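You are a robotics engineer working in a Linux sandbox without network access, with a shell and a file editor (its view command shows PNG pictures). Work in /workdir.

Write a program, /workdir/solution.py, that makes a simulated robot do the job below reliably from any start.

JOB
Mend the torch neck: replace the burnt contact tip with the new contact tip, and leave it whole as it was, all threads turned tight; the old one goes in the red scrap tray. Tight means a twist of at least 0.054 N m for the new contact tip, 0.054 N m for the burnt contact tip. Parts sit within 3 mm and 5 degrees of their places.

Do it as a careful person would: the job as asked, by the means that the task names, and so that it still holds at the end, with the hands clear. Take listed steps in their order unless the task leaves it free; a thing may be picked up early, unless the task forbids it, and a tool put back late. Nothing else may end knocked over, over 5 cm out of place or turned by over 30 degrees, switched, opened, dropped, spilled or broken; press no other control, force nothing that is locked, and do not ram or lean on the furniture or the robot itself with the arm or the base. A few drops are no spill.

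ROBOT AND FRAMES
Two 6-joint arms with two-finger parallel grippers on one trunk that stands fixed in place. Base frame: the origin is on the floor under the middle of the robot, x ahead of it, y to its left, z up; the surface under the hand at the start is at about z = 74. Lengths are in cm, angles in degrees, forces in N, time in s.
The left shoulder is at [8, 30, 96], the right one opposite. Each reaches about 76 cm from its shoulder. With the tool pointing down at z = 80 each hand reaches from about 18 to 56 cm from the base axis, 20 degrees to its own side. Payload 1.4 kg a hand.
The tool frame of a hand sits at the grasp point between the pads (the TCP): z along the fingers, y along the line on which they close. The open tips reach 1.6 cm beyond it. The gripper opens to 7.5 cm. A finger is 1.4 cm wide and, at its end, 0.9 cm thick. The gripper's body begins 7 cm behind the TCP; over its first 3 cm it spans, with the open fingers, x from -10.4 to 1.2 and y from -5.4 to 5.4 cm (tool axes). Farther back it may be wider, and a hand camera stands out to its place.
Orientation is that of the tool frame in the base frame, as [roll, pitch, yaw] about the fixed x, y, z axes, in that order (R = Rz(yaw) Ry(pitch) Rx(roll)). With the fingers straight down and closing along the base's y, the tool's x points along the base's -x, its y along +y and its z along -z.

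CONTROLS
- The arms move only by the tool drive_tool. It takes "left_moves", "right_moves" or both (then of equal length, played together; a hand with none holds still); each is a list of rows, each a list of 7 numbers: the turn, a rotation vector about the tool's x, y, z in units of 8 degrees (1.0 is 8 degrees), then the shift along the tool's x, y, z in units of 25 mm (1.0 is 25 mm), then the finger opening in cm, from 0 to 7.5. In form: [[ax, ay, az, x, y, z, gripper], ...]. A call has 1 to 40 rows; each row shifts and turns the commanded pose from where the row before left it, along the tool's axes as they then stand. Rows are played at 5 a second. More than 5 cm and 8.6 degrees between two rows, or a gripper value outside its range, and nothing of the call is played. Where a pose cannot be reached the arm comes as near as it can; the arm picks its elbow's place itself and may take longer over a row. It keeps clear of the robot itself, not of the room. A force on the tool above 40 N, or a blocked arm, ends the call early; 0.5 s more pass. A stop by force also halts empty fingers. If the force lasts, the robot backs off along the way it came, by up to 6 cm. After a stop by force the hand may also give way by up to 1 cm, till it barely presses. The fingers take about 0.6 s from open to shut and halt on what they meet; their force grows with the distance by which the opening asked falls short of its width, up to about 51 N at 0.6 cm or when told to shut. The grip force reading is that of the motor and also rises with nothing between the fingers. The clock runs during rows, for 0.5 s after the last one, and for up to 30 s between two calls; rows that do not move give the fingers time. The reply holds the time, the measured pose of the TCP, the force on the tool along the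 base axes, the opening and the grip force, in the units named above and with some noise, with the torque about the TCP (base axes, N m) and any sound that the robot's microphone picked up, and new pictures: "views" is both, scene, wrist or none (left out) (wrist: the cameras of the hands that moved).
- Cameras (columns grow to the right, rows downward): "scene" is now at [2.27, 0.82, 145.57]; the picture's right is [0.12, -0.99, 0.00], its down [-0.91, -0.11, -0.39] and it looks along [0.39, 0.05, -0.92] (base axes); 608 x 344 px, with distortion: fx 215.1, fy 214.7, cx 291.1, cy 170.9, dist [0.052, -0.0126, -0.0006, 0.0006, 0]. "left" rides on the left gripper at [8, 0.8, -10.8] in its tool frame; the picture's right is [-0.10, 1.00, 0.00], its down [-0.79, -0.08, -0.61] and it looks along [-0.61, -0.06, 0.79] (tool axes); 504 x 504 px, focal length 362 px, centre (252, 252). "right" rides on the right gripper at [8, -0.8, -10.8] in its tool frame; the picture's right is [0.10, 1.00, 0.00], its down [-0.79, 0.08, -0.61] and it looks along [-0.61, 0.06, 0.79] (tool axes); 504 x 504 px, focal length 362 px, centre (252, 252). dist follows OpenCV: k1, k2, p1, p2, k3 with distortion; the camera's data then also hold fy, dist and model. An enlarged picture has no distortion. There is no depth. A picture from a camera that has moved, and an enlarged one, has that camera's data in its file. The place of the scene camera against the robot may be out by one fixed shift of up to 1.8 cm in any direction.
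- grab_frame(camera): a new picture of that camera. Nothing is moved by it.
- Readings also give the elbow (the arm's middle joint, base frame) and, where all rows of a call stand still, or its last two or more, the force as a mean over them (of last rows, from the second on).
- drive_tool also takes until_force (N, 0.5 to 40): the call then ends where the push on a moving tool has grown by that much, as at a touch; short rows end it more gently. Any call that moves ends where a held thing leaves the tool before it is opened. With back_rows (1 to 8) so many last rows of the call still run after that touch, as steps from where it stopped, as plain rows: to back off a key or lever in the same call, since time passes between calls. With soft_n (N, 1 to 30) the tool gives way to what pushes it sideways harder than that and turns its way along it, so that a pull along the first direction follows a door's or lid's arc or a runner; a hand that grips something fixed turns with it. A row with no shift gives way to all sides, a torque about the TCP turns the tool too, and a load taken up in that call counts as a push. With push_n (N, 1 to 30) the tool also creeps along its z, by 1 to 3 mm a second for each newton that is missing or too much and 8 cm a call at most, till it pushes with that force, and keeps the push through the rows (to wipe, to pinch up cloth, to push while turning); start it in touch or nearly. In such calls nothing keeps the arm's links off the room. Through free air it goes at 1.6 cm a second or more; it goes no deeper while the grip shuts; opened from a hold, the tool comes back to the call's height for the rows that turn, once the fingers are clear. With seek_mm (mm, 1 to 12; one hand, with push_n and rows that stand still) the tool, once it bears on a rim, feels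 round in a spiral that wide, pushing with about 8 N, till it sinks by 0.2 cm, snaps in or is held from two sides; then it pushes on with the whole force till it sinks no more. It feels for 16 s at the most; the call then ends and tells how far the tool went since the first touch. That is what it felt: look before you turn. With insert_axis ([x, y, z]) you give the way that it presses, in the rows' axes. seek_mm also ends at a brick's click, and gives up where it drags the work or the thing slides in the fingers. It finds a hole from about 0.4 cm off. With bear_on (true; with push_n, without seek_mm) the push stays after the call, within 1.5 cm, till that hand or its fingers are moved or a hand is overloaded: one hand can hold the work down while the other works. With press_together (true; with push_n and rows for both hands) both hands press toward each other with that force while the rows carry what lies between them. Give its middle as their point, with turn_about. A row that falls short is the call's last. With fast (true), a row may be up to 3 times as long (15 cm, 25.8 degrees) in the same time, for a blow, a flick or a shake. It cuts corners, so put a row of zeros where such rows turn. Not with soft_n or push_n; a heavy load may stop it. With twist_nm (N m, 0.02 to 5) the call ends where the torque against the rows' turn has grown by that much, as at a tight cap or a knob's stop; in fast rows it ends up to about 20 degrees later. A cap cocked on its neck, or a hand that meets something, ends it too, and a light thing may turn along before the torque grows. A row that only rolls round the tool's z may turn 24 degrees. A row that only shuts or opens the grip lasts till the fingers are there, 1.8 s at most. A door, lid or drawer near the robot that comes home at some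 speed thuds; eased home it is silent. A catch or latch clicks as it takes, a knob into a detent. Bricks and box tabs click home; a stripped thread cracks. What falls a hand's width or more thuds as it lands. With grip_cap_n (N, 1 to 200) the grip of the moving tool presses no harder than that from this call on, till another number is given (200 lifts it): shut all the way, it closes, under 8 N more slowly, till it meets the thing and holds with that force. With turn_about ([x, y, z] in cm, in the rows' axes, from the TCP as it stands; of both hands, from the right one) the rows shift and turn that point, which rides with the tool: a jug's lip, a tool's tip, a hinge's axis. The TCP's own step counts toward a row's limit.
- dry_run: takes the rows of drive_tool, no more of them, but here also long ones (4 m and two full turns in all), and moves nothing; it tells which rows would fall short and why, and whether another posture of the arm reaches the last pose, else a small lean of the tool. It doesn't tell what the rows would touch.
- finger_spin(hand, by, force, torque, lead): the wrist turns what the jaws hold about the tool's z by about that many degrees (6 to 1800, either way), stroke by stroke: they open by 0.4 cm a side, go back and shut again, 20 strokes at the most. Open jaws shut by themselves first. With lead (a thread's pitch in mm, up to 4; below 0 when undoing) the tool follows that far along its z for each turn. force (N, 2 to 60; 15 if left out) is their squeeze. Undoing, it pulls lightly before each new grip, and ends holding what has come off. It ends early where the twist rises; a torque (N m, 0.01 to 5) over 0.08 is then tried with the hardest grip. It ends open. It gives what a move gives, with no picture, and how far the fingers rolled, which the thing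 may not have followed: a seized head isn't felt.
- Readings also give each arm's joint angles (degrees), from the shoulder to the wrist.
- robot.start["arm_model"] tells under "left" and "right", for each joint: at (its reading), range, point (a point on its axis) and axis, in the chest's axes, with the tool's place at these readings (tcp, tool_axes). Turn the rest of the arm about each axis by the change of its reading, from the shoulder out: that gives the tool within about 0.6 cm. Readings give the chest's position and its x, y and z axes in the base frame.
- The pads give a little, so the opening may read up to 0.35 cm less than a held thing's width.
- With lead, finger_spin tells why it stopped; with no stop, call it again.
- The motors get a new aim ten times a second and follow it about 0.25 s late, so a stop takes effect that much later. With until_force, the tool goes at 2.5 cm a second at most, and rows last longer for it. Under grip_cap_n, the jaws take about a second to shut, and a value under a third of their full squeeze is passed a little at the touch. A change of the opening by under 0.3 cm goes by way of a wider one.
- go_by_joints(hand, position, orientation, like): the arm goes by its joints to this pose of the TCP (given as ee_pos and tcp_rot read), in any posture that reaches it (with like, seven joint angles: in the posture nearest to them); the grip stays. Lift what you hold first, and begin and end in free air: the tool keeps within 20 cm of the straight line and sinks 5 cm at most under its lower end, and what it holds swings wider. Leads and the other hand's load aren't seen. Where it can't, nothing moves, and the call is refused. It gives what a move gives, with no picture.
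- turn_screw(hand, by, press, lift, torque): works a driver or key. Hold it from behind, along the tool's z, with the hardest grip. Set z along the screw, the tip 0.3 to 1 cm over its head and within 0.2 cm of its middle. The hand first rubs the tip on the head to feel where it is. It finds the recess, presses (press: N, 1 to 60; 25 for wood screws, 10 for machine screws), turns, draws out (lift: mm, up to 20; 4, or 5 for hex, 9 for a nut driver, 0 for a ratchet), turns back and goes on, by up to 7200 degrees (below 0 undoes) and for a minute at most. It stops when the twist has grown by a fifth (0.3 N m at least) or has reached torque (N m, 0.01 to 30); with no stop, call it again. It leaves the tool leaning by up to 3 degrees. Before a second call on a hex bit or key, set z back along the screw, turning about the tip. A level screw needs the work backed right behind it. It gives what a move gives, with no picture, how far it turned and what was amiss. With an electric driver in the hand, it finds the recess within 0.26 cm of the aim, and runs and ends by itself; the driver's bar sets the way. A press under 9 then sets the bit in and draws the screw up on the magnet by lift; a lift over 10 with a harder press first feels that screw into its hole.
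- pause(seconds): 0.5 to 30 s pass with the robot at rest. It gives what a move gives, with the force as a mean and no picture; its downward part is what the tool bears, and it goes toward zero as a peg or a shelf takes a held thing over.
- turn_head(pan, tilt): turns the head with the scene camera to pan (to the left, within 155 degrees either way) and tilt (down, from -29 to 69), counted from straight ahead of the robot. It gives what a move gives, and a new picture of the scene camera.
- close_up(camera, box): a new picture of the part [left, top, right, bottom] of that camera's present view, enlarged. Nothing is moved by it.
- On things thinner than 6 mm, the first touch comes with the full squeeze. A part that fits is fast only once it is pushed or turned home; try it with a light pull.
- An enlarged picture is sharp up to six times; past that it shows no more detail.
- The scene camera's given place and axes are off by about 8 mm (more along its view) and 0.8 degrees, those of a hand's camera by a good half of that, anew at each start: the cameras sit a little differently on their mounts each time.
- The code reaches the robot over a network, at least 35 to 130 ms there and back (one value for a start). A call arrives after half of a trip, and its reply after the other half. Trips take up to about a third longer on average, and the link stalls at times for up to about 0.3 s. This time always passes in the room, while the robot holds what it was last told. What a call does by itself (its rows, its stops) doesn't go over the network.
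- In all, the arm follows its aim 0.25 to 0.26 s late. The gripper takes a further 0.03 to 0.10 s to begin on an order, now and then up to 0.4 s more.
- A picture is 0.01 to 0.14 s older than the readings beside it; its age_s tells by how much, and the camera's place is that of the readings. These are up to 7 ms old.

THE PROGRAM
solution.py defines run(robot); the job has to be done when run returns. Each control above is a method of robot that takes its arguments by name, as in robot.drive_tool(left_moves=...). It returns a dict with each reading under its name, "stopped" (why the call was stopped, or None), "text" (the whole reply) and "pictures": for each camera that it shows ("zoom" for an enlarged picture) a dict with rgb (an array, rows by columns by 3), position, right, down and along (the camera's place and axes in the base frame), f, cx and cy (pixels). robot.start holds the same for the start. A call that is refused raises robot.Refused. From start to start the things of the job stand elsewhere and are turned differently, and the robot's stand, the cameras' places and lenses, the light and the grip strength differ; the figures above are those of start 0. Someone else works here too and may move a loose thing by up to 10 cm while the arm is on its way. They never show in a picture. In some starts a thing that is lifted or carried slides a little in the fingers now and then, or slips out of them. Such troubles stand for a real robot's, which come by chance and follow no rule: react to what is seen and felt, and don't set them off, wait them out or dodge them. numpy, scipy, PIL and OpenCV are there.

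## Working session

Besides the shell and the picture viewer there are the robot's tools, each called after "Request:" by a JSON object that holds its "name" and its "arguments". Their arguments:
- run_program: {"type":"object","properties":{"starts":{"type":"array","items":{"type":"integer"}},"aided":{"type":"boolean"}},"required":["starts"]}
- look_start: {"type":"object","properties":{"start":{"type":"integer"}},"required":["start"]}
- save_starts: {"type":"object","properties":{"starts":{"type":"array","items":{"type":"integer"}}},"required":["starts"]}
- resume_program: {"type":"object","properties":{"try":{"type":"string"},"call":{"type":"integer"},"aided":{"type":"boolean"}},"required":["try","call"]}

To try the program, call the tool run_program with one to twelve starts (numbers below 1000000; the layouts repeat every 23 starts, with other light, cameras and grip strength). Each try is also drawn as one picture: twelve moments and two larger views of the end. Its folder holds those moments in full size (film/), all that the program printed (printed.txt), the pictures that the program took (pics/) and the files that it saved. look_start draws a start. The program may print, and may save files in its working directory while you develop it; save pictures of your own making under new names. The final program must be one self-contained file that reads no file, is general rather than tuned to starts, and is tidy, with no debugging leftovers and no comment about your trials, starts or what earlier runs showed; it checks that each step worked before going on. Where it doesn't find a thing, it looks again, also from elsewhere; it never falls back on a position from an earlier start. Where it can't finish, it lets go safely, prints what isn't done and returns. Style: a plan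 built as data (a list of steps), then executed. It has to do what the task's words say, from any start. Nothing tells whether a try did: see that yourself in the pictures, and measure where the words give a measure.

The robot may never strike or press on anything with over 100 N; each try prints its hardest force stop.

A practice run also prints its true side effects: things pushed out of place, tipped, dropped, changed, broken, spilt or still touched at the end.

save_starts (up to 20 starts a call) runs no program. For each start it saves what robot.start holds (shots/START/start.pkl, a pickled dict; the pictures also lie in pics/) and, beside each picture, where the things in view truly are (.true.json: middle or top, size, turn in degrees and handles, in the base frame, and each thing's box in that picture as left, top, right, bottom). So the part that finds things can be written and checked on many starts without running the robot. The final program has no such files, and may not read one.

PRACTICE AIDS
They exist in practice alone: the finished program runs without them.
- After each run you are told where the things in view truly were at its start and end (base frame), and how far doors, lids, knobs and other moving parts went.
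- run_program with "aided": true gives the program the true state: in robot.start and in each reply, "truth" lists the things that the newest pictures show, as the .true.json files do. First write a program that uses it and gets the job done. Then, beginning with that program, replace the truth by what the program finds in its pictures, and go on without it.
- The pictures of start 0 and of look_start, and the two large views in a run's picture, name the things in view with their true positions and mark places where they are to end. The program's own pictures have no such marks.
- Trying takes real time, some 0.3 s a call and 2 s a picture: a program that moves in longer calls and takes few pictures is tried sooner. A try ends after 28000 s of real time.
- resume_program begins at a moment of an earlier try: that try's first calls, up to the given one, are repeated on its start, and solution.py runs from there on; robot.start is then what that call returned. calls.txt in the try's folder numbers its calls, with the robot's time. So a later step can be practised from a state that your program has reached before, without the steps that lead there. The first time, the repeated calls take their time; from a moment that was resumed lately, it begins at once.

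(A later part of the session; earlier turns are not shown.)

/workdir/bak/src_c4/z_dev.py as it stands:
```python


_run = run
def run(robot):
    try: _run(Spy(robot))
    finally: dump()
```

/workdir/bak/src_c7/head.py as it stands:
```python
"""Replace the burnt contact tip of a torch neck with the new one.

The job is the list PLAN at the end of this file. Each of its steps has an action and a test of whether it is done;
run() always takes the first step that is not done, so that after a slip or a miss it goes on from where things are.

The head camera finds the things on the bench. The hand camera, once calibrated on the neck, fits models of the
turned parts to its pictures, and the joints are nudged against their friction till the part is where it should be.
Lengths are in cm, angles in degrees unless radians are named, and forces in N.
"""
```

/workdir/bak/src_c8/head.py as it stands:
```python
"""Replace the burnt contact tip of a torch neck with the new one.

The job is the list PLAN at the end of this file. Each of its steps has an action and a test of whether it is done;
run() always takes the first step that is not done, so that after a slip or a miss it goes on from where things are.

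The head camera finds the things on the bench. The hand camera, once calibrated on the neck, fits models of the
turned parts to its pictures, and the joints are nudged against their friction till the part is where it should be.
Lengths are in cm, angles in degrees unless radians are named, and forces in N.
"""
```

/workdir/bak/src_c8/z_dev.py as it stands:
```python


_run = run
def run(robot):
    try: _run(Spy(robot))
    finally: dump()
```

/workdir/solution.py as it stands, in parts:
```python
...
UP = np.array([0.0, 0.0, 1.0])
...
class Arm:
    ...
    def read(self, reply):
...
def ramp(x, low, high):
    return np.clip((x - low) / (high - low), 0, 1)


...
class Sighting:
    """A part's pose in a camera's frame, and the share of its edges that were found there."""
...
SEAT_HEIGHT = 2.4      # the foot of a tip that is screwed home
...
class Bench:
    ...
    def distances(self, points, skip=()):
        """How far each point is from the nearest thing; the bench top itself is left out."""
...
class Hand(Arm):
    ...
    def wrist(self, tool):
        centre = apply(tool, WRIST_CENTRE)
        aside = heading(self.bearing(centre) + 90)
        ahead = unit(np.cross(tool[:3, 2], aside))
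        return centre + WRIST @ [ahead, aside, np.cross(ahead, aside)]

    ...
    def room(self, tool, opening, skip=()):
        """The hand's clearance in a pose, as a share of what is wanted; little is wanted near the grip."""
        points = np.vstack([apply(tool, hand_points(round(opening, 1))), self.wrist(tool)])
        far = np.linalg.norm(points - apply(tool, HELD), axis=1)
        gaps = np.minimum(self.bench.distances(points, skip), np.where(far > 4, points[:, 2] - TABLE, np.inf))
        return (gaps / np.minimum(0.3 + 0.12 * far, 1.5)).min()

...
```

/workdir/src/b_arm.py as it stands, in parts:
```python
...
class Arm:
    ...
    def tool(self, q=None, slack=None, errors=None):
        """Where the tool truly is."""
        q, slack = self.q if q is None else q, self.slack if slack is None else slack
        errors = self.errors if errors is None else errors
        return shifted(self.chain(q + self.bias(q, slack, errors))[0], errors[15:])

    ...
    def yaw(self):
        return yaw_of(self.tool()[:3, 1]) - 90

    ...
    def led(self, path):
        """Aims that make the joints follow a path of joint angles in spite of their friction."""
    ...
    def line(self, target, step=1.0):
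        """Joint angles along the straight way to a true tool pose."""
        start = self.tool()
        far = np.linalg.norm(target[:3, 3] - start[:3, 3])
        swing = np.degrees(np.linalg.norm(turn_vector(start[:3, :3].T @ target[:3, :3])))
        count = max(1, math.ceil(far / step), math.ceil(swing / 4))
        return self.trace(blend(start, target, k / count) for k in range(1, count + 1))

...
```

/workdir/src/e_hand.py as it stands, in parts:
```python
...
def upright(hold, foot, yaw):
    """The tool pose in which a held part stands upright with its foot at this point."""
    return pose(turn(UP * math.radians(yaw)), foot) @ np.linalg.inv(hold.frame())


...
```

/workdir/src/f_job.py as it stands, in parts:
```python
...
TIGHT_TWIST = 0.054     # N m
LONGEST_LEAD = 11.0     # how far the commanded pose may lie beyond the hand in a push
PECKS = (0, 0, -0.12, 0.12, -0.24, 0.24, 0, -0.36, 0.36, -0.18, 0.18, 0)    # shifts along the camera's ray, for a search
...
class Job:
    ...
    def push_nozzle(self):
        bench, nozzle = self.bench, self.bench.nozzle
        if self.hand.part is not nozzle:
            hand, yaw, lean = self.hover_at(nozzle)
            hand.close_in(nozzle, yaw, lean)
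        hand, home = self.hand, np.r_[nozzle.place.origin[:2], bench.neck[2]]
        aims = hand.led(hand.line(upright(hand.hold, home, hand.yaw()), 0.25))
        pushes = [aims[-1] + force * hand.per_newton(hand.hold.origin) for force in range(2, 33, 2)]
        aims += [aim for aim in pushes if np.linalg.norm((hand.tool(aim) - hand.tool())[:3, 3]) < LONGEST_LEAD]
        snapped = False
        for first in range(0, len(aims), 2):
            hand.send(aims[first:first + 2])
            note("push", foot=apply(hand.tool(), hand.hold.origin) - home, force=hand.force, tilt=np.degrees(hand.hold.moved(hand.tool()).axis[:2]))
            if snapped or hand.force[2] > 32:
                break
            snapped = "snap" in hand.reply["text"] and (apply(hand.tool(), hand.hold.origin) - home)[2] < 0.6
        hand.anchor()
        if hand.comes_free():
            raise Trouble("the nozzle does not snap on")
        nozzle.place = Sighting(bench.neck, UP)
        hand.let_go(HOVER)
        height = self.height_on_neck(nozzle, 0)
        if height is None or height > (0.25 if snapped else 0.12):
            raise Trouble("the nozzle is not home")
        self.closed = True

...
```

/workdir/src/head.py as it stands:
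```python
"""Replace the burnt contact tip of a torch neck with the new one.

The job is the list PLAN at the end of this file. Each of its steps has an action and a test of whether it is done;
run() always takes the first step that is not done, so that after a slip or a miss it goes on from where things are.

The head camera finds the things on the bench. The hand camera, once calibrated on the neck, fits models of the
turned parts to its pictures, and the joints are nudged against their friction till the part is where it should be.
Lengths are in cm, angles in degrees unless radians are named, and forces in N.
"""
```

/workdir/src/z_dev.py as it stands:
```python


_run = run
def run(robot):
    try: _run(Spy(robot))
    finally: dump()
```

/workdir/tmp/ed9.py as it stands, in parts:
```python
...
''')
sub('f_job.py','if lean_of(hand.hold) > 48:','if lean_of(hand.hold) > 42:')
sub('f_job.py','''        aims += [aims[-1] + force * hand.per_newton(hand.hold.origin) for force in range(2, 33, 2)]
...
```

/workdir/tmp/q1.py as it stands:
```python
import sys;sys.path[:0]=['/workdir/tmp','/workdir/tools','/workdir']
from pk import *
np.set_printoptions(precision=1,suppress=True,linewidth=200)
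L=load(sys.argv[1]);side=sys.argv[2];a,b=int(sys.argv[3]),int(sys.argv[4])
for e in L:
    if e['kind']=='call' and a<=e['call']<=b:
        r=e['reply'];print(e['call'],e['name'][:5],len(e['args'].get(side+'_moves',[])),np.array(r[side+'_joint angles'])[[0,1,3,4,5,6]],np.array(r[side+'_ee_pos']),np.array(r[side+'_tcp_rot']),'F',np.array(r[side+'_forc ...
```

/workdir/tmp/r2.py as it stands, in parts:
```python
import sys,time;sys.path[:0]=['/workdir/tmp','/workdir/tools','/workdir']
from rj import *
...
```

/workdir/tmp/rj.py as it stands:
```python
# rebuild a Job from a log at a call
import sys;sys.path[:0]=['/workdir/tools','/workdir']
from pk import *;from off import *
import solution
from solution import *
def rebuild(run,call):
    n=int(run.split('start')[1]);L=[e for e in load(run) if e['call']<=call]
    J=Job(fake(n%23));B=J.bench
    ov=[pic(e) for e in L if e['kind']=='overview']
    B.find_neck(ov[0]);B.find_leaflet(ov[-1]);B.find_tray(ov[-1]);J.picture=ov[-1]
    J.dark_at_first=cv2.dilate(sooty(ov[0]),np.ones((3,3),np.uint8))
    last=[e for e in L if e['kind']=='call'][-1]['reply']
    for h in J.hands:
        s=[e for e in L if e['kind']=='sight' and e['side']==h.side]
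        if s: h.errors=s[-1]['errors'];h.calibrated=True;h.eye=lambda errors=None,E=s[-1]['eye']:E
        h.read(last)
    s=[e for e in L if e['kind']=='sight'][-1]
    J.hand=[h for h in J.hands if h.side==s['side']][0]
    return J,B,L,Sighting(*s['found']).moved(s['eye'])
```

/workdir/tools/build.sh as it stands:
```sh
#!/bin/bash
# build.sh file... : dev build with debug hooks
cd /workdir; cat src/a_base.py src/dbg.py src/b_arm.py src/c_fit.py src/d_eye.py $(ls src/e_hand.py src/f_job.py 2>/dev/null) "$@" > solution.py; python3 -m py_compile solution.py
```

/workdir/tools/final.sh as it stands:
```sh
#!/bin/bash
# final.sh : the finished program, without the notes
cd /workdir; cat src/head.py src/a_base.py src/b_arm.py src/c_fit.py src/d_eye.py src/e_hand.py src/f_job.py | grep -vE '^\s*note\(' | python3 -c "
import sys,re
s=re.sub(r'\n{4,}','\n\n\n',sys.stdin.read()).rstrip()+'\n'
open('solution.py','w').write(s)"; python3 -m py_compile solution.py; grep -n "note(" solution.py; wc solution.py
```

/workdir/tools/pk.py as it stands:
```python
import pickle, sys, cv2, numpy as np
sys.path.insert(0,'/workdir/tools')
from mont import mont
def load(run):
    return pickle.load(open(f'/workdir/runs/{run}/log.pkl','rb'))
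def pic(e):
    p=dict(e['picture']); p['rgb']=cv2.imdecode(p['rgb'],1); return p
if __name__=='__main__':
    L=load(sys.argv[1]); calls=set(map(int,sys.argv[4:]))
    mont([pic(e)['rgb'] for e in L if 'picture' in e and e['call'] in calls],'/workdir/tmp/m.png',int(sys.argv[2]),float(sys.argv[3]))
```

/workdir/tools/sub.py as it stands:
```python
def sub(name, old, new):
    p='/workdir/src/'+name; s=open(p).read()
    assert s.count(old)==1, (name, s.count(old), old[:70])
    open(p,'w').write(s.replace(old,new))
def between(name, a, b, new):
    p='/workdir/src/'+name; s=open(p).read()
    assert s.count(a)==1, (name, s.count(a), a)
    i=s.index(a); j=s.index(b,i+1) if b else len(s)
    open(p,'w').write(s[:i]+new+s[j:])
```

```bash
cd /workdir; grep -l "forearm on" runs/0*/log.txt; grep -h "forearm on" runs/0*/log.txt | head -2 | cut -c1-500; python3 - <<'E'
import sys;sys.path[:0]=['/workdir/tools']
from sub import *
sub('f_job.py','''        aims = hand.led(hand.line(upright(hand.hold, home, hand.yaw()), 0.25))
''','''        target = upright(hand.hold, home, hand.yaw())
        aims = hand.led(hand.line(target, 0.25))
''')
sub('f_job.py','np.linalg.norm((hand.tool(aim) - hand.tool())[:3, 3]) < LONGEST_LEAD','np.linalg.norm((hand.tool(aim) - target)[:3, 3]) < LONGEST_LEAD')
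sub('f_job.py','LONGEST_LEAD = 11.0     # how far the commanded pose may lie beyond the hand in a push','LONGEST_LEAD = 10.8     # how far the commanded pose may lie beyond the hand in a push')
E
```

```text
runs/034_start13/log.txt
#491 !! drive_tool stopped in row 4 (right hand): the arm was blocked (forearm on something outside); the commanded pose is now the measured one ['the right forearm leant on something, up to 41 N', 'hardest press of base, trunk or arm so far: 41 N', 'stops so far: 1', 'stopped in row 4 (right hand): the arm was blocked (forearm on something outside); the commanded pose is now the measured one']
#491 t1036 TROUBLE what=the right arm stopped: stopped in row 4 (right hand): the arm was blocked (forearm on something outside); the commanded pose is now the measured one
```

```bash
cd /workdir; grep -B22 -m1 "forearm on" runs/034_start13/log.txt | grep -v "tray\|overview" | cut -c1-200; python3 tmp/q1.py 034_start13 right 486 492 | cut -c1-200; grep -m1 " neck neck" runs/034_start13/log.txt
```

```text
#459 t976 sight NOZZLE q0.84 s0.98 room [25.96 -3.22 75.26] [ 30.2 -48.7] tool [2.34 0.31 1.94] [-50.8   0.2]
#461 t979 settle miss=[ 0.06 -0.11  0.05 -1.03 -0.28  0.63] tries=1
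#462 t979 sight NOZZLE q0.83 s0.98 room [25.84 -3.12 75.27] [ 30.3 -48.6] tool [ 2.31 -0.18  2.2 ] [-50.3   0.8]
#465   TRUE gas nozzle [28.5, -5.2, 75.3] tilt 90 yaw -148.0
#465 !! drive_tool stopped in row 7 (right hand): the held thing left the tool; the commanded pose is now the measured one ['stopped in row 7 (right hand): the held thing left the tool; the commanded 
#465 t985 TROUBLE what=the right arm stopped: stopped in row 7 (right hand): the held thing left the tool; the commanded pose is now the measured one
#474 t999 sight NOZZLE q0.21 s0.32 room [42.21 -6.43 80.71] [-0.2  2. ] tool [-3.01  0.44 16.38] [-16.1   1.9]
#476 t1005 survey name=nozzle likely=[(array([26.77, -2.78, 75.24]), array([ 0.5 , -0.87,  0.  ]), np.float64(0.88)), (array([ 68.26, -19.18,  74.  ]), array([0., 0., 1.]), np.float64(0.48))]
#476 t1005 STEP name=push the nozzle back on
#477 t1005 survey name=nozzle likely=[(array([26.77, -2.78, 75.24]), array([ 0.5 , -0.87,  0.  ]), np.float64(0.88)), (array([ 68.26, -19.18,  74.  ]), array([0., 0., 1.]), np.float64(0.48))]
#480 t1013 sight NOZZLE q0.86 s0.94 room [26.27 -2.38 75.36] [ 30.3 -48.7] tool [-10.46   4.08   8.36] [ 13.9 -55.6]
#480 t1013 grip name=nozzle hand=right yaw=-105 lean=-15 held=75 cost=5.32
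#484 t1025 sight NOZZLE q0.81 s0.92 room [26.19 -2.24 75.31] [ 30.7 -48.4] tool [2.27 0.63 9.26] [-55.3   0.3]
#486 !! drive_tool None ['the right forearm leant on something, up to 16 N']
#487 t1029 sight NOZZLE q0.81 s0.97 room [26.33 -2.27 75.27] [ 30.5 -48.5] tool [2.49 0.35 5.51] [-55.4   0.6]
#488 !! drive_tool None ['the right forearm leant on something, up to 39 N', 'hardest press of base, trunk or arm so far: 39 N']
#489 t1033 sight NOZZLE q0.81 s0.96 room [26.15 -2.25 75.08] [ 30.7 -48.4] tool [ 2.57 -0.76  5.03] [-55.4   2.2]
#490 !! go_by_joints None ['the right forearm leant on something, up to 36 N', 'hardest press of base, trunk or arm so far: 39 N']
#491 !! drive_tool stopped in row 4 (right hand): the arm was blocked (forearm on something outside); the commanded pose is now the measured one ['the right forearm leant on something, up to 41 N', 'h
486 drive 9 [ 31.6  28.2 118.2  36.7  73.6  88.9] [28.4 -5.8 80.1] [-177.1  -16.5  121.8] F [-0.1  0.  -0.1] [-0.02, 0.05, 0.0] elb [ 18.1 -22.3 119.5]
488 drive 11 [ 31.8  28.4 120.   31.9  73.5  90.7] [28.9 -5.3 79.4] [-179.5  -16.5  121. ] F [-3.2 -3.8  4.7] [-0.07, 0.12, -0.01] elb [ 18.4 -22.6 119.1]
490 go_by 0 [ 31.6  27.9 120.   32.3  73.5  90.7] [28.9 -5.4 79.7] [-179.6  -16.5  120.8] F [0.3 0.  0.3] [-0.04, 0.0, 0.0] elb [ 18.2 -22.4 119.6]
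491 drive 4 [ 31.6  27.9 120.   32.3  73.5  90.2] [28.9 -5.4 79.7] [-179.7  -16.5  121.4] F [-0.4 -1.5  1.1] [-0.01, 0.01, -0.02] elb [ 18.2 -22.4 119.6]
492 pause 0 [ 31.6  27.9 120.   32.3  73.5  90.2] [28.9 -5.4 79.7] [-179.7  -16.5  121.4] F [-0.3  0.3  1. ] [-0.02, 0.0, -0.03] elb [ 18.2 -22.4 119.6]
#6 t10 neck neck=[39.5  -8.29 84.4 ] score=0.8562463712692261
```

```bash
cd /workdir; bash tools/build.sh src/z_dev.py; cat > tmp/r4.py <<'E'
import sys,time;sys.path[:0]=['/workdir/tmp','/workdir/tools','/workdir']
from rj import *
J,B,L,hold=rebuild('034_start13',489);h=J.hand
t=h.tool();print(h.side,h.q.round(1),'wrist gap',B.distances(h.wrist(t)).min(),'room',h.room(t,4.7))
E
python3 tmp/r4.py; cd tmp; python3 smoke.py | tail -2; python3 mock.py | tail -6; cd ..; bash tools/final.sh; cp solution.py bak/final_c9.py; python3 -m pyflakes solution.py 2>/dev/null; awk 'length>130' solution.py | wc -l; grep -n "open(\|pickle\|truth\|print(" solution.py; md5sum solution.py
```

```text
right [ 31.8  28.5 119.9  31.9  73.5  90.7] wrist gap 2.6732971401753067 room 0.9163400837059088
unused ['state', 'truth'] []
ok
Trouble: the new tip is not to be seen
Done: the new tip is tight, the nozzle is on, and the burnt tip is in the scrap tray.
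146 calls
dragged to [-7.52 -8.04 -9.81]
dragged to [ 2.44 -5.62 -9.16]
moved to [-10.    -0.    -9.89]
  1985  12822 103081 solution.py
1
1960:        print("Trouble:", trouble)
1982:        print("Done: the new tip is tight, the nozzle is on, and the burnt tip is in the scrap tray.")
1985:        print("Not done:", "; ".join(step.name for step in PLAN if job.hand is None or not step.done(job)))
4f2cb2c5d9d54c931816868fc776c37b  solution.py
```

```bash
cd /workdir; bash tools/build.sh src/z_dev.py; cat > tmp/r4.py <<'E'
import sys,time;sys.path[:0]=['/workdir/tmp','/workdir/tools','/workdir']
from rj import *
for call in (485,487,489):
    J,B,L,hold=rebuild('034_start13',call);h=J.hand
    B.new.place=Sighting(B.neck+SEAT_HEIGHT*UP,UP)
    t=h.tool();print(h.side,h.q.round(1),'wrist gap',B.distances(h.wrist(t)).min(),'room',h.room(t,4.7))
E
python3 tmp/r4.py; cp bak/final_c9.py solution.py; md5sum solution.py; awk 'length>130' solution.py
```

```text
right [ 30.   23.1 115.6  45.1  73.3  87.1] wrist gap 3.0589746068211636 room 1.6272774843949642
right [ 31.6  28.2 118.2  36.7  73.5  88.9] wrist gap 0.2816950475095044 room 0.1877966983396696
right [ 31.8  28.5 119.9  31.9  73.5  90.7] wrist gap 0.4133581215495384 room 0.2755720810330256
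4f2cb2c5d9d54c931816868fc776c37b  solution.py
    return ramp((red - blue) / (red + 12), strength - 0.1, strength + 0.1) * ramp(hue, low - 0.05, low + 0.05) * ramp(-hue, -high - 0.05, -high + 0.05)
```

```bash
cd /workdir; grep -n -B12 -A3 "ramp((red - blue) / (red + 12)" src/*.py | cut -c1-190; python3 - <<'E'
import sys,glob;sys.path[:0]=['/workdir/tools']
from sub import *
name=[f.split('/')[-1] for f in glob.glob('/workdir/src/*.py') if 'ramp((red - blue) / (red + 12)' in open(f).read()][0]
sub(name,'''    return ramp((red - blue) / (red + 12), strength - 0.1, strength + 0.1) * ramp(hue, low - 0.05, low + 0.05) * ramp(-hue, -high - 0.05, -high + 0.05)
''','''    strong = ramp((red - blue) / (red + 12), strength - 0.1, strength + 0.1)
    return strong * ramp(hue, low - 0.05, low + 0.05) * ramp(-hue, -high - 0.05, -high + 0.05)
''')
E
bash tools/final.sh; diff solution.py bak/final_c9.py; cp solution.py bak/final_c9.py; md5sum solution.py
```

```text
src/c_fit.py-77-    sample = sample[(sample.mean(1) > 50) & (sample.max(1) < 245)]
src/c_fit.py-78-    return np.median(sample / sample.mean(1, keepdims=True), 0).astype(np.float32)
src/c_fit.py-79-
src/c_fit.py-80-
src/c_fit.py-81-def ramp(x, low, high):
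src/c_fit.py-82-    return np.clip((x - low) / (high - low), 0, 1)
src/c_fit.py-83-
src/c_fit.py-84-
src/c_fit.py-85-def warm(picture, low, high, strength=0.3):
src/c_fit.py-86-    """How surely each pixel has a warm hue between low and high (0 is red, 1 is yellow)."""
src/c_fit.py-87-    red, green, blue = cv2.split(balanced(picture))
src/c_fit.py-88-    hue = (green - blue) / np.maximum(red - blue, 1)
src/c_fit.py:89:    return ramp((red - blue) / (red + 12), strength - 0.1, strength + 0.1) * ramp(hue, low - 0.05, low + 0.05) * ramp(-hue, -high - 0.05, -high + 0.05)
src/c_fit.py-90-
src/c_fit.py-91-
src/c_fit.py-92-def copper(picture):
  1986  12825 103101 solution.py
524,525c524
<     strong = ramp((red - blue) / (red + 12), strength - 0.1, strength + 0.1)
<     return strong * ramp(hue, low - 0.05, low + 0.05) * ramp(-hue, -high - 0.05, -high + 0.05)
---
>     return ramp((red - blue) / (red + 12), strength - 0.1, strength + 0.1) * ramp(hue, low - 0.05, low + 0.05) * ramp(-hue, -high - 0.05, -high + 0.05)
ff5b10288e93ac9262eb388b25f0ac58  solution.py
```

Request:
{"name": "run_program", "arguments": {"starts": [224,225,226,227,228,229,230,231,232,233,234,235]}}

```text
start 224: the program ran to its end; ended at 788 s after 406 calls; force stops 0; side effects: none; picture: runs/042_start224/film.png
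truly, at the start (base frame, cm): new contact tip middle [44.8, 2.1, 76.1], turned 45.0 degrees; gas nozzle middle [39.9, 7.0, 87.9], turned -90.0 degrees; red scrap tray top [29.4, 26.0, 74.4], turned 90.0 degrees; red scrap tray middle [29.4, 26.0, 75.4], turned -90.0 degrees; leaflet middle [63.3, -6.3, 87.3], turned -76.0 degrees; green plug middle [24.2, 59.7, 74.7], turned 0.0 degrees
truly, at the end (base frame, cm): new contact tip middle [39.9, 7.0, 88.9], turned 81.0 degrees; gas nozzle middle [39.9, 7.0, 87.9], turned -78.0 degrees; burnt contact tip middle [30.9, 25.1, 75.0], turned -111.0 degrees; red scrap tray top [29.4, 26.0, 74.4], turned 90.0 degrees; red scrap tray middle [29.4, 26.0, 75.4], turned -90.0 degrees; green plug middle [24.2, 59.7, 74.7], turned 0.0 degrees; yellow plug middle [32.0, 60.5, 74.7], turned 0.0 degrees; black plug middle [28.1, 62.1, 74.7], turned 0.0 degrees; blue plug middle [39.8, 60.1, 74.7], turned 0.0 degrees; red plug middle [35.9, 62.7, 74.7], turned 0.0 degrees
Done: the new tip is tight, the nozzle is on, and the burnt tip is in the scrap tray.

start 225: the program ran to its end; ended at 851 s after 438 calls; force stops 0; side effects: none; picture: runs/042_start225/film.png
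truly, at the start (base frame, cm): new contact tip middle [43.0, -13.3, 76.1], turned -112.0 degrees; gas nozzle middle [44.9, 2.0, 87.9], turned -90.0 degrees; red scrap tray top [34.4, 21.0, 74.4], turned 90.0 degrees; red scrap tray middle [34.4, 21.0, 75.4], turned -90.0 degrees; blue plug middle [44.8, 55.1, 74.7], turned 0.0 degrees; yellow plug middle [37.0, 55.5, 74.7], turned 0.0 degrees; red plug middle [40.9, 57.7, 74.7], turned 0.0 degrees; black plug middle [33.1, 57.1, 74.7], turned 0.0 degrees; leaflet middle [68.6, 2.4, 87.3], turned -98.0 degrees
truly, at the end (base frame, cm): new contact tip middle [44.9, 2.0, 88.9], turned -92.0 degrees; gas nozzle middle [44.9, 2.0, 87.9], turned -163.0 degrees; burnt contact tip middle [34.9, 20.8, 76.5], turned -29.0 degrees; red scrap tray top [34.4, 21.0, 74.4], turned 90.0 degrees; green plug middle [29.2, 54.7, 74.7], turned 0.0 degrees; yellow plug middle [37.0, 55.5, 74.7], turned 0.0 degrees; black plug middle [33.1, 57.1, 74.7], turned 0.0 degrees; red scrap tray middle [34.4, 21.0, 75.4], turned -90.0 degrees; red plug middle [40.9, 57.7, 74.7], turned 0.0 degrees; blue plug middle [44.8, 55.1, 74.7], turned 0.0 degrees
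Done: the new tip is tight, the nozzle is on, and the burnt tip is in the scrap tray.

start 226: the program ran to its end; ended at 1040 s after 540 calls; force stops 0; side effects: none; picture: runs/042_start226/film.png
truly, at the start (base frame, cm): new contact tip middle [45.5, 3.6, 76.1], turned -174.0 degrees; gas nozzle middle [39.9, 7.0, 87.9], turned -90.0 degrees; red scrap tray top [29.4, 26.0, 74.4], turned 90.0 degrees; red scrap tray middle [29.4, 26.0, 75.4], turned -90.0 degrees; leaflet middle [61.8, 7.5, 87.3], turned -82.0 degrees; green plug middle [24.2, 59.7, 74.7], turned 0.0 degrees; black plug middle [28.1, 62.1, 74.7], turned 0.0 degrees
truly, at the end (base frame, cm): new contact tip middle [39.9, 7.0, 88.9], turned 179.0 degrees; gas nozzle middle [39.9, 7.0, 87.9], turned -97.0 degrees; burnt contact tip middle [30.8, 25.5, 75.0], turned -103.0 degrees; red scrap tray top [29.4, 26.0, 74.4], turned 90.0 degrees; red scrap tray middle [29.4, 26.0, 75.4], turned -90.0 degrees; green plug middle [24.2, 59.7, 74.7], turned 0.0 degrees; yellow plug middle [32.0, 60.5, 74.7], turned 0.0 degrees; black plug middle [28.1, 62.1, 74.7], turned 0.0 degrees; blue plug middle [39.8, 60.1, 74.7], turned 0.0 degrees; red plug middle [35.9, 62.7, 74.7], turned 0.0 degrees
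Trouble: the left arm stopped: stopped in row 13 (left hand): the held thing left the tool; the commanded pose is now the measured one
Trouble: there is no way to grip the new tip where it is
Trouble: the new tip has to be gripped anew
Trouble: the new tip is not where it was
Done: the new tip is tight, the nozzle is on, and the burnt tip is in the scrap tray.

start 227: the program ran to its end; ended at 766 s after 390 calls; force stops 0; side effects: none; picture: runs/042_start227/film.png
truly, at the start (base frame, cm): new contact tip middle [56.1, -24.9, 76.1], turned 20.0 degrees; gas nozzle middle [44.9, -13.0, 87.9], turned -90.0 degrees; red scrap tray top [34.4, 6.0, 74.4], turned 90.0 degrees; yellow plug middle [37.0, 40.5, 74.7], turned 0.0 degrees; blue plug middle [44.8, 40.1, 74.7], turned 0.0 degrees; red plug middle [40.9, 42.7, 74.7], turned 0.0 degrees; black plug middle [33.1, 42.1, 74.7], turned 0.0 degrees; green plug middle [29.2, 39.7, 74.7], turned 0.0 degrees; red scrap tray middle [34.4, 6.0, 75.4], turned -90.0 degrees; leaflet middle [67.1, -0.2, 87.3], turned -100.0 degrees
truly, at the end (base frame, cm): new contact tip middle [44.9, -13.0, 88.9], turned 144.0 degrees; gas nozzle middle [44.8, -13.0, 87.9], turned -17.0 degrees; burnt contact tip middle [34.8, 6.6, 76.5], turned -122.0 degrees; red scrap tray top [34.4, 6.0, 74.4], turned 90.0 degrees; green plug middle [29.2, 39.7, 74.7], turned 0.0 degrees; black plug middle [33.1, 42.1, 74.7], turned 0.0 degrees; yellow plug middle [37.0, 40.5, 74.7], turned 0.0 degrees; red plug middle [40.9, 42.7, 74.7], turned 0.0 degrees; blue plug middle [44.8, 40.1, 74.7], turned 0.0 degrees; red scrap tray middle [34.4, 6.0, 75.4], turned -90.0 degrees
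Done: the new tip is tight, the nozzle is on, and the burnt tip is in the scrap tray.

start 228: the program ran to its end; ended at 808 s after 415 calls; force stops 0; side effects: none; picture: runs/042_start228/film.png
truly, at the start (base frame, cm): new contact tip middle [41.5, -17.8, 76.1], turned 79.0 degrees; gas nozzle middle [43.8, -12.7, 87.9], turned -135.0 degrees; red scrap tray top [49.8, 8.2, 74.4], turned 45.0 degrees; red scrap tray middle [49.8, 8.2, 75.4], turned -135.0 degrees; leaflet middle [73.0, -27.6, 87.3], turned -135.0 degrees; green plug middle [69.9, 35.6, 74.7], turned -45.0 degrees; black plug middle [74.4, 34.6, 74.7], turned -45.0 degrees; yellow plug middle [76.0, 30.7, 74.7], turned -45.0 degrees; red plug middle [80.3, 29.5, 74.7], turned -45.0 degrees; blue plug middle [81.2, 24.9, 74.7], turned -45.0 degrees
truly, at the end (base frame, cm): gas nozzle middle [43.8, -12.7, 87.9], turned -131.0 degrees; burnt contact tip middle [49.5, 7.6, 75.0], turned -50.0 degrees; red scrap tray top [49.8, 8.2, 74.4], turned 45.0 degrees; red scrap tray middle [49.8, 8.2, 75.4], turned -135.0 degrees
Done: the new tip is tight, the nozzle is on, and the burnt tip is in the scrap tray.

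start 229: the program ran to its end; ended at 779 s after 399 calls; force stops 0; side effects: none; picture: runs/042_start229/film.png
truly, at the start (base frame, cm): new contact tip middle [29.3, -5.8, 76.1], turned -14.0 degrees; gas nozzle middle [39.9, -3.0, 87.9], turned -90.0 degrees; red scrap tray top [48.7, -6.0, 74.4], turned 15.0 degrees; blue plug middle [39.8, 50.1, 74.7], turned 0.0 degrees; yellow plug middle [32.0, 50.5, 74.7], turned 0.0 degrees; red plug middle [35.9, 52.7, 74.7], turned 0.0 degrees; red scrap tray middle [48.7, -6.0, 75.4], turned -165.0 degrees; leaflet middle [72.4, -4.1, 87.3], turned -94.0 degrees
truly, at the end (base frame, cm): new contact tip middle [39.9, -3.0, 88.9], turned 26.0 degrees; gas nozzle middle [39.9, -3.0, 87.9], turned -92.0 degrees; burnt contact tip middle [49.0, -5.6, 76.5], turned -159.0 degrees; red scrap tray top [48.7, -6.0, 74.4], turned 15.0 degrees; yellow plug middle [32.0, 50.5, 74.7], turned 0.0 degrees; green plug middle [24.2, 49.7, 74.7], turned 0.0 degrees; black plug middle [28.1, 52.1, 74.7], turned 0.0 degrees; blue plug middle [39.8, 50.1, 74.7], turned 0.0 degrees; red plug middle [35.9, 52.7, 74.7], turned 0.0 degrees
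Done: the new tip is tight, the nozzle is on, and the burnt tip is in the scrap tray.

start 230: the program ran to its end; ended at 834 s after 425 calls; force stops 0; side effects: none; picture: runs/042_start230/film.png
truly, at the start (base frame, cm): new contact tip middle [52.5, -8.3, 76.1], turned -7.0 degrees; gas nozzle middle [44.9, -8.0, 87.9], turned -90.0 degrees; red scrap tray top [34.4, 11.0, 74.4], turned 90.0 degrees; yellow plug middle [37.0, 45.5, 74.7], turned 0.0 degrees; blue plug middle [44.8, 45.1, 74.7], turned 0.0 degrees; red plug middle [40.9, 47.7, 74.7], turned 0.0 degrees; green plug middle [29.2, 44.7, 74.7], turned 0.0 degrees; black plug middle [33.1, 47.1, 74.7], turned 0.0 degrees; red scrap tray middle [34.4, 11.0, 75.4], turned -90.0 degrees; leaflet middle [66.0, 0.5, 87.3], turned -91.0 degrees
truly, at the end (base frame, cm): new contact tip middle [44.9, -8.0, 88.9], turned 61.0 degrees; gas nozzle middle [44.9, -8.0, 87.9], turned -95.0 degrees; burnt contact tip middle [35.0, 11.7, 76.5], turned -6.0 degrees; red scrap tray top [34.4, 11.0, 74.4], turned 90.0 degrees; green plug middle [29.2, 44.7, 74.7], turned 0.0 degrees; black plug middle [33.1, 47.1, 74.7], turned 0.0 degrees; yellow plug middle [37.0, 45.5, 74.7], turned 0.0 degrees; red plug middle [40.9, 47.7, 74.7], turned 0.0 degrees; blue plug middle [44.8, 45.1, 74.7], turned 0.0 degrees; red scrap tray middle [34.4, 11.0, 75.4], turned -90.0 degrees
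Done: the new tip is tight, the nozzle is on, and the burnt tip is in the scrap tray.

start 231: the program ran to its end; ended at 812 s after 410 calls; force stops 0; side effects: none; picture: runs/042_start231/film.png
truly, at the start (base frame, cm): new contact tip middle [47.4, -21.2, 76.1], turned -42.0 degrees; gas nozzle middle [44.9, -3.0, 87.9], turned -90.0 degrees; red scrap tray top [34.4, 16.0, 74.4], turned 90.0 degrees; red scrap tray middle [34.4, 16.0, 75.4], turned -90.0 degrees; yellow plug middle [37.0, 50.5, 74.7], turned 0.0 degrees; blue plug middle [44.8, 50.1, 74.7], turned 0.0 degrees; green plug middle [29.2, 49.7, 74.7], turned 0.0 degrees; red plug middle [40.9, 52.7, 74.7], turned 0.0 degrees; black plug middle [33.1, 52.1, 74.7], turned 0.0 degrees; leaflet middle [63.6, -4.1, 87.3], turned -89.0 degrees
truly, at the end (base frame, cm): new contact tip middle [44.9, -3.0, 88.9], turned 65.0 degrees; gas nozzle middle [44.8, -3.0, 87.9], turned -90.0 degrees; burnt contact tip middle [35.0, 17.1, 76.5], turned -10.0 degrees; red scrap tray top [34.4, 16.0, 74.4], turned 90.0 degrees; green plug middle [29.2, 49.7, 74.7], turned 0.0 degrees; black plug middle [33.1, 52.1, 74.7], turned 0.0 degrees; yellow plug middle [37.0, 50.5, 74.7], turned 0.0 degrees; red plug middle [40.9, 52.7, 74.7], turned 0.0 degrees; blue plug middle [44.8, 50.1, 74.7], turned 0.0 degrees; red scrap tray middle [34.4, 16.0, 75.4], turned -90.0 degrees
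Done: the new tip is tight, the nozzle is on, and the burnt tip is in the scrap tray.

start 232: the program ran to its end; ended at 758 s after 393 calls; force stops 0; side effects: none; picture: runs/042_start232/film.png
truly, at the start (base frame, cm): new contact tip middle [42.5, 1.4, 76.1], turned 45.0 degrees; gas nozzle middle [44.9, 7.0, 87.9], turned -90.0 degrees; red scrap tray top [34.4, 26.0, 74.4], turned 90.0 degrees; red scrap tray middle [34.4, 26.0, 75.4], turned -90.0 degrees; leaflet middle [71.8, 17.6, 87.3], turned -71.0 degrees
truly, at the end (base frame, cm): new contact tip middle [44.9, 7.0, 88.9], turned 35.0 degrees; gas nozzle middle [44.9, 7.0, 87.9], turned -90.0 degrees; burnt contact tip middle [34.7, 25.7, 76.5], turned -120.0 degrees; red scrap tray top [34.4, 26.0, 74.4], turned 90.0 degrees; red scrap tray middle [34.4, 26.0, 75.4], turned -90.0 degrees; green plug middle [29.2, 59.7, 74.7], turned 0.0 degrees; yellow plug middle [37.0, 60.5, 74.7], turned 0.0 degrees; black plug middle [33.1, 62.1, 74.7], turned 0.0 degrees; blue plug middle [44.8, 60.1, 74.7], turned 0.0 degrees
Done: the new tip is tight, the nozzle is on, and the burnt tip is in the scrap tray.

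start 233: the program ran to its end; ended at 840 s after 432 calls; force stops 0; side effects: none; picture: runs/042_start233/film.png
truly, at the start (base frame, cm): new contact tip middle [62.4, 7.8, 76.1], turned -151.0 degrees; gas nozzle middle [44.9, 7.0, 87.9], turned -90.0 degrees; red scrap tray top [36.6, 4.9, 74.4], turned 49.0 degrees; red scrap tray middle [36.6, 4.9, 75.4], turned -131.0 degrees; blue plug middle [44.8, 60.1, 74.7], turned 0.0 degrees; yellow plug middle [37.0, 60.5, 74.7], turned 0.0 degrees; red plug middle [40.9, 62.7, 74.7], turned 0.0 degrees
truly, at the end (base frame, cm): new contact tip middle [44.9, 7.0, 88.9], turned -96.0 degrees; gas nozzle middle [44.9, 6.9, 87.9], turned -93.0 degrees; burnt contact tip middle [37.1, 4.4, 76.5], turned -55.0 degrees; red scrap tray top [36.6, 4.9, 74.4], turned 49.0 degrees; green plug middle [29.2, 59.7, 74.7], turned 0.0 degrees; yellow plug middle [37.0, 60.5, 74.7], turned 0.0 degrees; black plug middle [33.1, 62.1, 74.7], turned 0.0 degrees; blue plug middle [44.8, 60.1, 74.7], turned 0.0 degrees; red plug middle [40.9, 62.7, 74.7], turned 0.0 degrees; red scrap tray middle [36.6, 4.9, 75.4], turned -131.0 degrees
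Trouble: the scrap tray has moved
Done: the new tip is tight, the nozzle is on, and the burnt tip is in the scrap tray.

start 234: the program ran to its end; ended at 824 s after 416 calls; force stops 0; side effects: none; picture: runs/042_start234/film.png
truly, at the start (base frame, cm): new contact tip middle [51.0, 7.6, 76.1], turned 132.0 degrees; gas nozzle middle [48.0, 1.3, 87.9], turned -45.0 degrees; red scrap tray top [48.2, -10.9, 74.4], turned 83.0 degrees; leaflet middle [62.7, 32.5, 87.3], turned -35.0 degrees; red scrap tray middle [48.2, -10.9, 75.4], turned -97.0 degrees
truly, at the end (base frame, cm): new contact tip middle [48.0, 1.3, 88.9], turned -116.0 degrees; gas nozzle middle [48.0, 1.4, 87.9], turned -47.0 degrees; burnt contact tip middle [49.0, -13.0, 76.5], turned -27.0 degrees; red scrap tray top [48.2, -10.9, 74.4], turned 83.0 degrees; leaflet middle [62.7, 32.5, 87.3], turned -35.0 degrees; red scrap tray middle [48.2, -10.9, 75.4], turned -97.0 degrees
Done: the new tip is tight, the nozzle is on, and the burnt tip is in the scrap tray.

start 235: the program ran to its end; ended at 831 s after 424 calls; force stops 0; side effects: none; picture: runs/042_start235/film.png
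truly, at the start (base frame, cm): new contact tip middle [29.3, -9.8, 76.1], turned 148.0 degrees; gas nozzle middle [44.9, -3.0, 87.9], turned -90.0 degrees; red scrap tray top [34.4, 16.0, 74.4], turned 90.0 degrees; red scrap tray middle [34.4, 16.0, 75.4], turned -90.0 degrees; yellow plug middle [37.0, 50.5, 74.7], turned 0.0 degrees; blue plug middle [44.8, 50.1, 74.7], turned 0.0 degrees; green plug middle [29.2, 49.7, 74.7], turned 0.0 degrees; red plug middle [40.9, 52.7, 74.7], turned 0.0 degrees; black plug middle [33.1, 52.1, 74.7], turned 0.0 degrees; leaflet middle [74.5, -5.0, 87.3], turned -79.0 degrees
truly, at the end (base frame, cm): new contact tip middle [44.9, -3.0, 88.9], turned -164.0 degrees; gas nozzle middle [44.9, -3.0, 87.9], turned -91.0 degrees; burnt contact tip middle [35.1, 17.2, 76.5], turned -11.0 degrees; red scrap tray top [34.4, 16.0, 74.4], turned 90.0 degrees; green plug middle [29.2, 49.7, 74.7], turned 0.0 degrees; black plug middle [33.1, 52.1, 74.7], turned 0.0 degrees; yellow plug middle [37.0, 50.5, 74.7], turned 0.0 degrees; red plug middle [40.9, 52.7, 74.7], turned 0.0 degrees; blue plug middle [44.8, 50.1, 74.7], turned 0.0 degrees; red scrap tray middle [34.4, 16.0, 75.4], turned -90.0 degrees
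Done: the new tip is tight, the nozzle is on, and the burnt tip is in the scrap tray.
```

```bash
cd /workdir; cat tools/ends.py; python3 tools/ends.py 042; ls runs/042_start228 runs/042_start228/film; ls runs/042_start228/pics | tail -30 | tr '\n' ' '
```

```text
import sys,glob,cv2,numpy as np,os,re
sys.path.insert(0,'/workdir/tools')
out=[]
for d in sorted(glob.glob(f'/workdir/runs/{sys.argv[1]}_start*'),key=lambda d:int(d.split('start')[-1])):
    im=cv2.imread(sorted(glob.glob(d+'/film/*.png'))[-1])
    c=cv2.resize(im[140:290,200:440],None,fx=1.5,fy=1.5,interpolation=cv2.INTER_CUBIC)
    cv2.putText(c,d.split('_')[-1],(3,14),0,0.5,(0,255,255),1);out.append(c)
    if os.path.exists(d+'/log.txt'):
        t=open(d+'/log.txt').read();k=t.rfind('screw the new tip tight')
        print(d.split('/')[-1],'twists',[round(float(x),2) for x in re.findall(r'stroke twist=(\S+)',t[k:])],'heights',[(a[:3],round(float(b),2)) for a,b in re.findall(r'height name=(.*?) height=(\S+)',t[k:])])
while len(out)%4: out.append(np.zeros_like(out[0]))
cv2.imwrite('/workdir/tmp/m.png',np.vstack([np.hstack(out[i:i+4]) for i in range(0,len(out),4)]))
runs/042_start228:
calls.txt
film
film.png
pics
printed.txt
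solution.py

runs/042_start228/film:
00_0s.png
01_24s.png
02_65s.png
03_94s.png
04_141s.png
05_179s.png
06_252s.png
07_331s.png
08_460s.png
09_570s.png
10_753s.png
11_808s.png
301_zoom.json 301_zoom.png 305_zoom.json 305_zoom.png 409_zoom.json 409_zoom.png 410_zoom.json 410_zoom.png 415_zoom.json 415_zoom.png 418_right.json 418_right.png 419_zoom.json 419_zoom.png 423_zoom.json 423_zoom.png 425_zoom.json 425_zoom.png 430_zoom.json 430_zoom.png 433_zoom.json 433_zoom.png 434_zoom.json 434_zoom.png 437_zoom.json 437_zoom.png 438_zoom.json 438_zoom.png 463_zoom.json 463_zoom.png 
```

View /workdir/tmp/m.png

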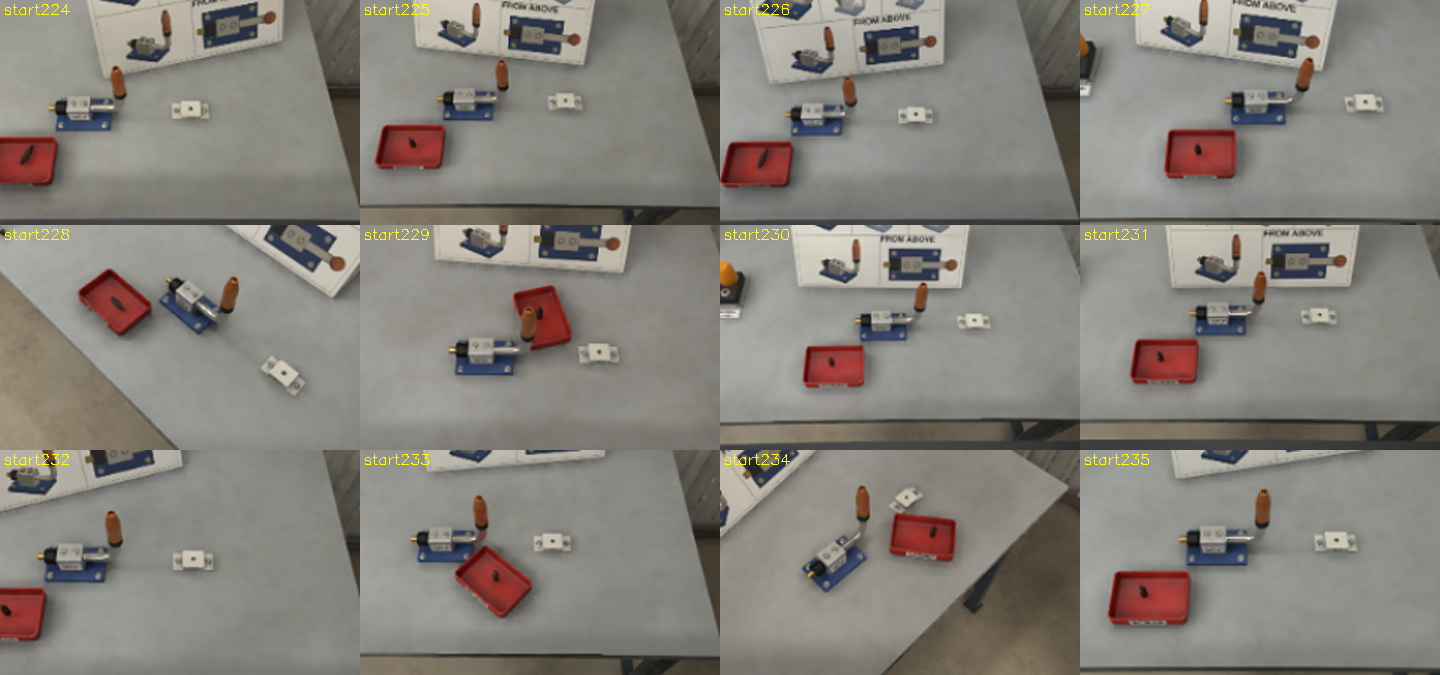

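```bash
cd /workdir; python3 - <<'E'
import cv2,numpy as np
d='runs/042_start228/pics/'
ims=[]
for n in ('409_zoom','410_zoom','433_zoom','463_zoom'):
    im=cv2.resize(cv2.imread(d+n+'.png'),(360,360));cv2.putText(im,n,(3,14),0,0.5,(0,255,255),1);ims.append(im)
cv2.imwrite('tmp/m.png',np.hstack(ims))
E
sed -n '300,312p' runs/042_start228/calls.txt | cut -c1-250; cat runs/042_start226/printed.txt | cut -c1-200; cat runs/042_start233/printed.txt | cut -c1-200
```

```text
300 565.1 s drive_tool
301 565.9 s go_by_joints
302 567.2 s drive_tool
303 569.8 s drive_tool
304 575.6 s drive_tool
305 576.4 s drive_tool
306 577.8 s drive_tool
307 583.8 s drive_tool
308 584.5 s go_by_joints
309 587.3 s drive_tool
310 593.1 s drive_tool
311 593.9 s drive_tool
312 595.3 s drive_tool
Trouble: the left arm stopped: stopped in row 13 (left hand): the held thing left the tool; the commanded pose is now the measured one
Trouble: there is no way to grip the new tip where it is
Trouble: the new tip has to be gripped anew
Trouble: the new tip is not where it was
Done: the new tip is tight, the nozzle is on, and the burnt tip is in the scrap tray.
Trouble: the scrap tray has moved
Done: the new tip is tight, the nozzle is on, and the burnt tip is in the scrap tray.
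```

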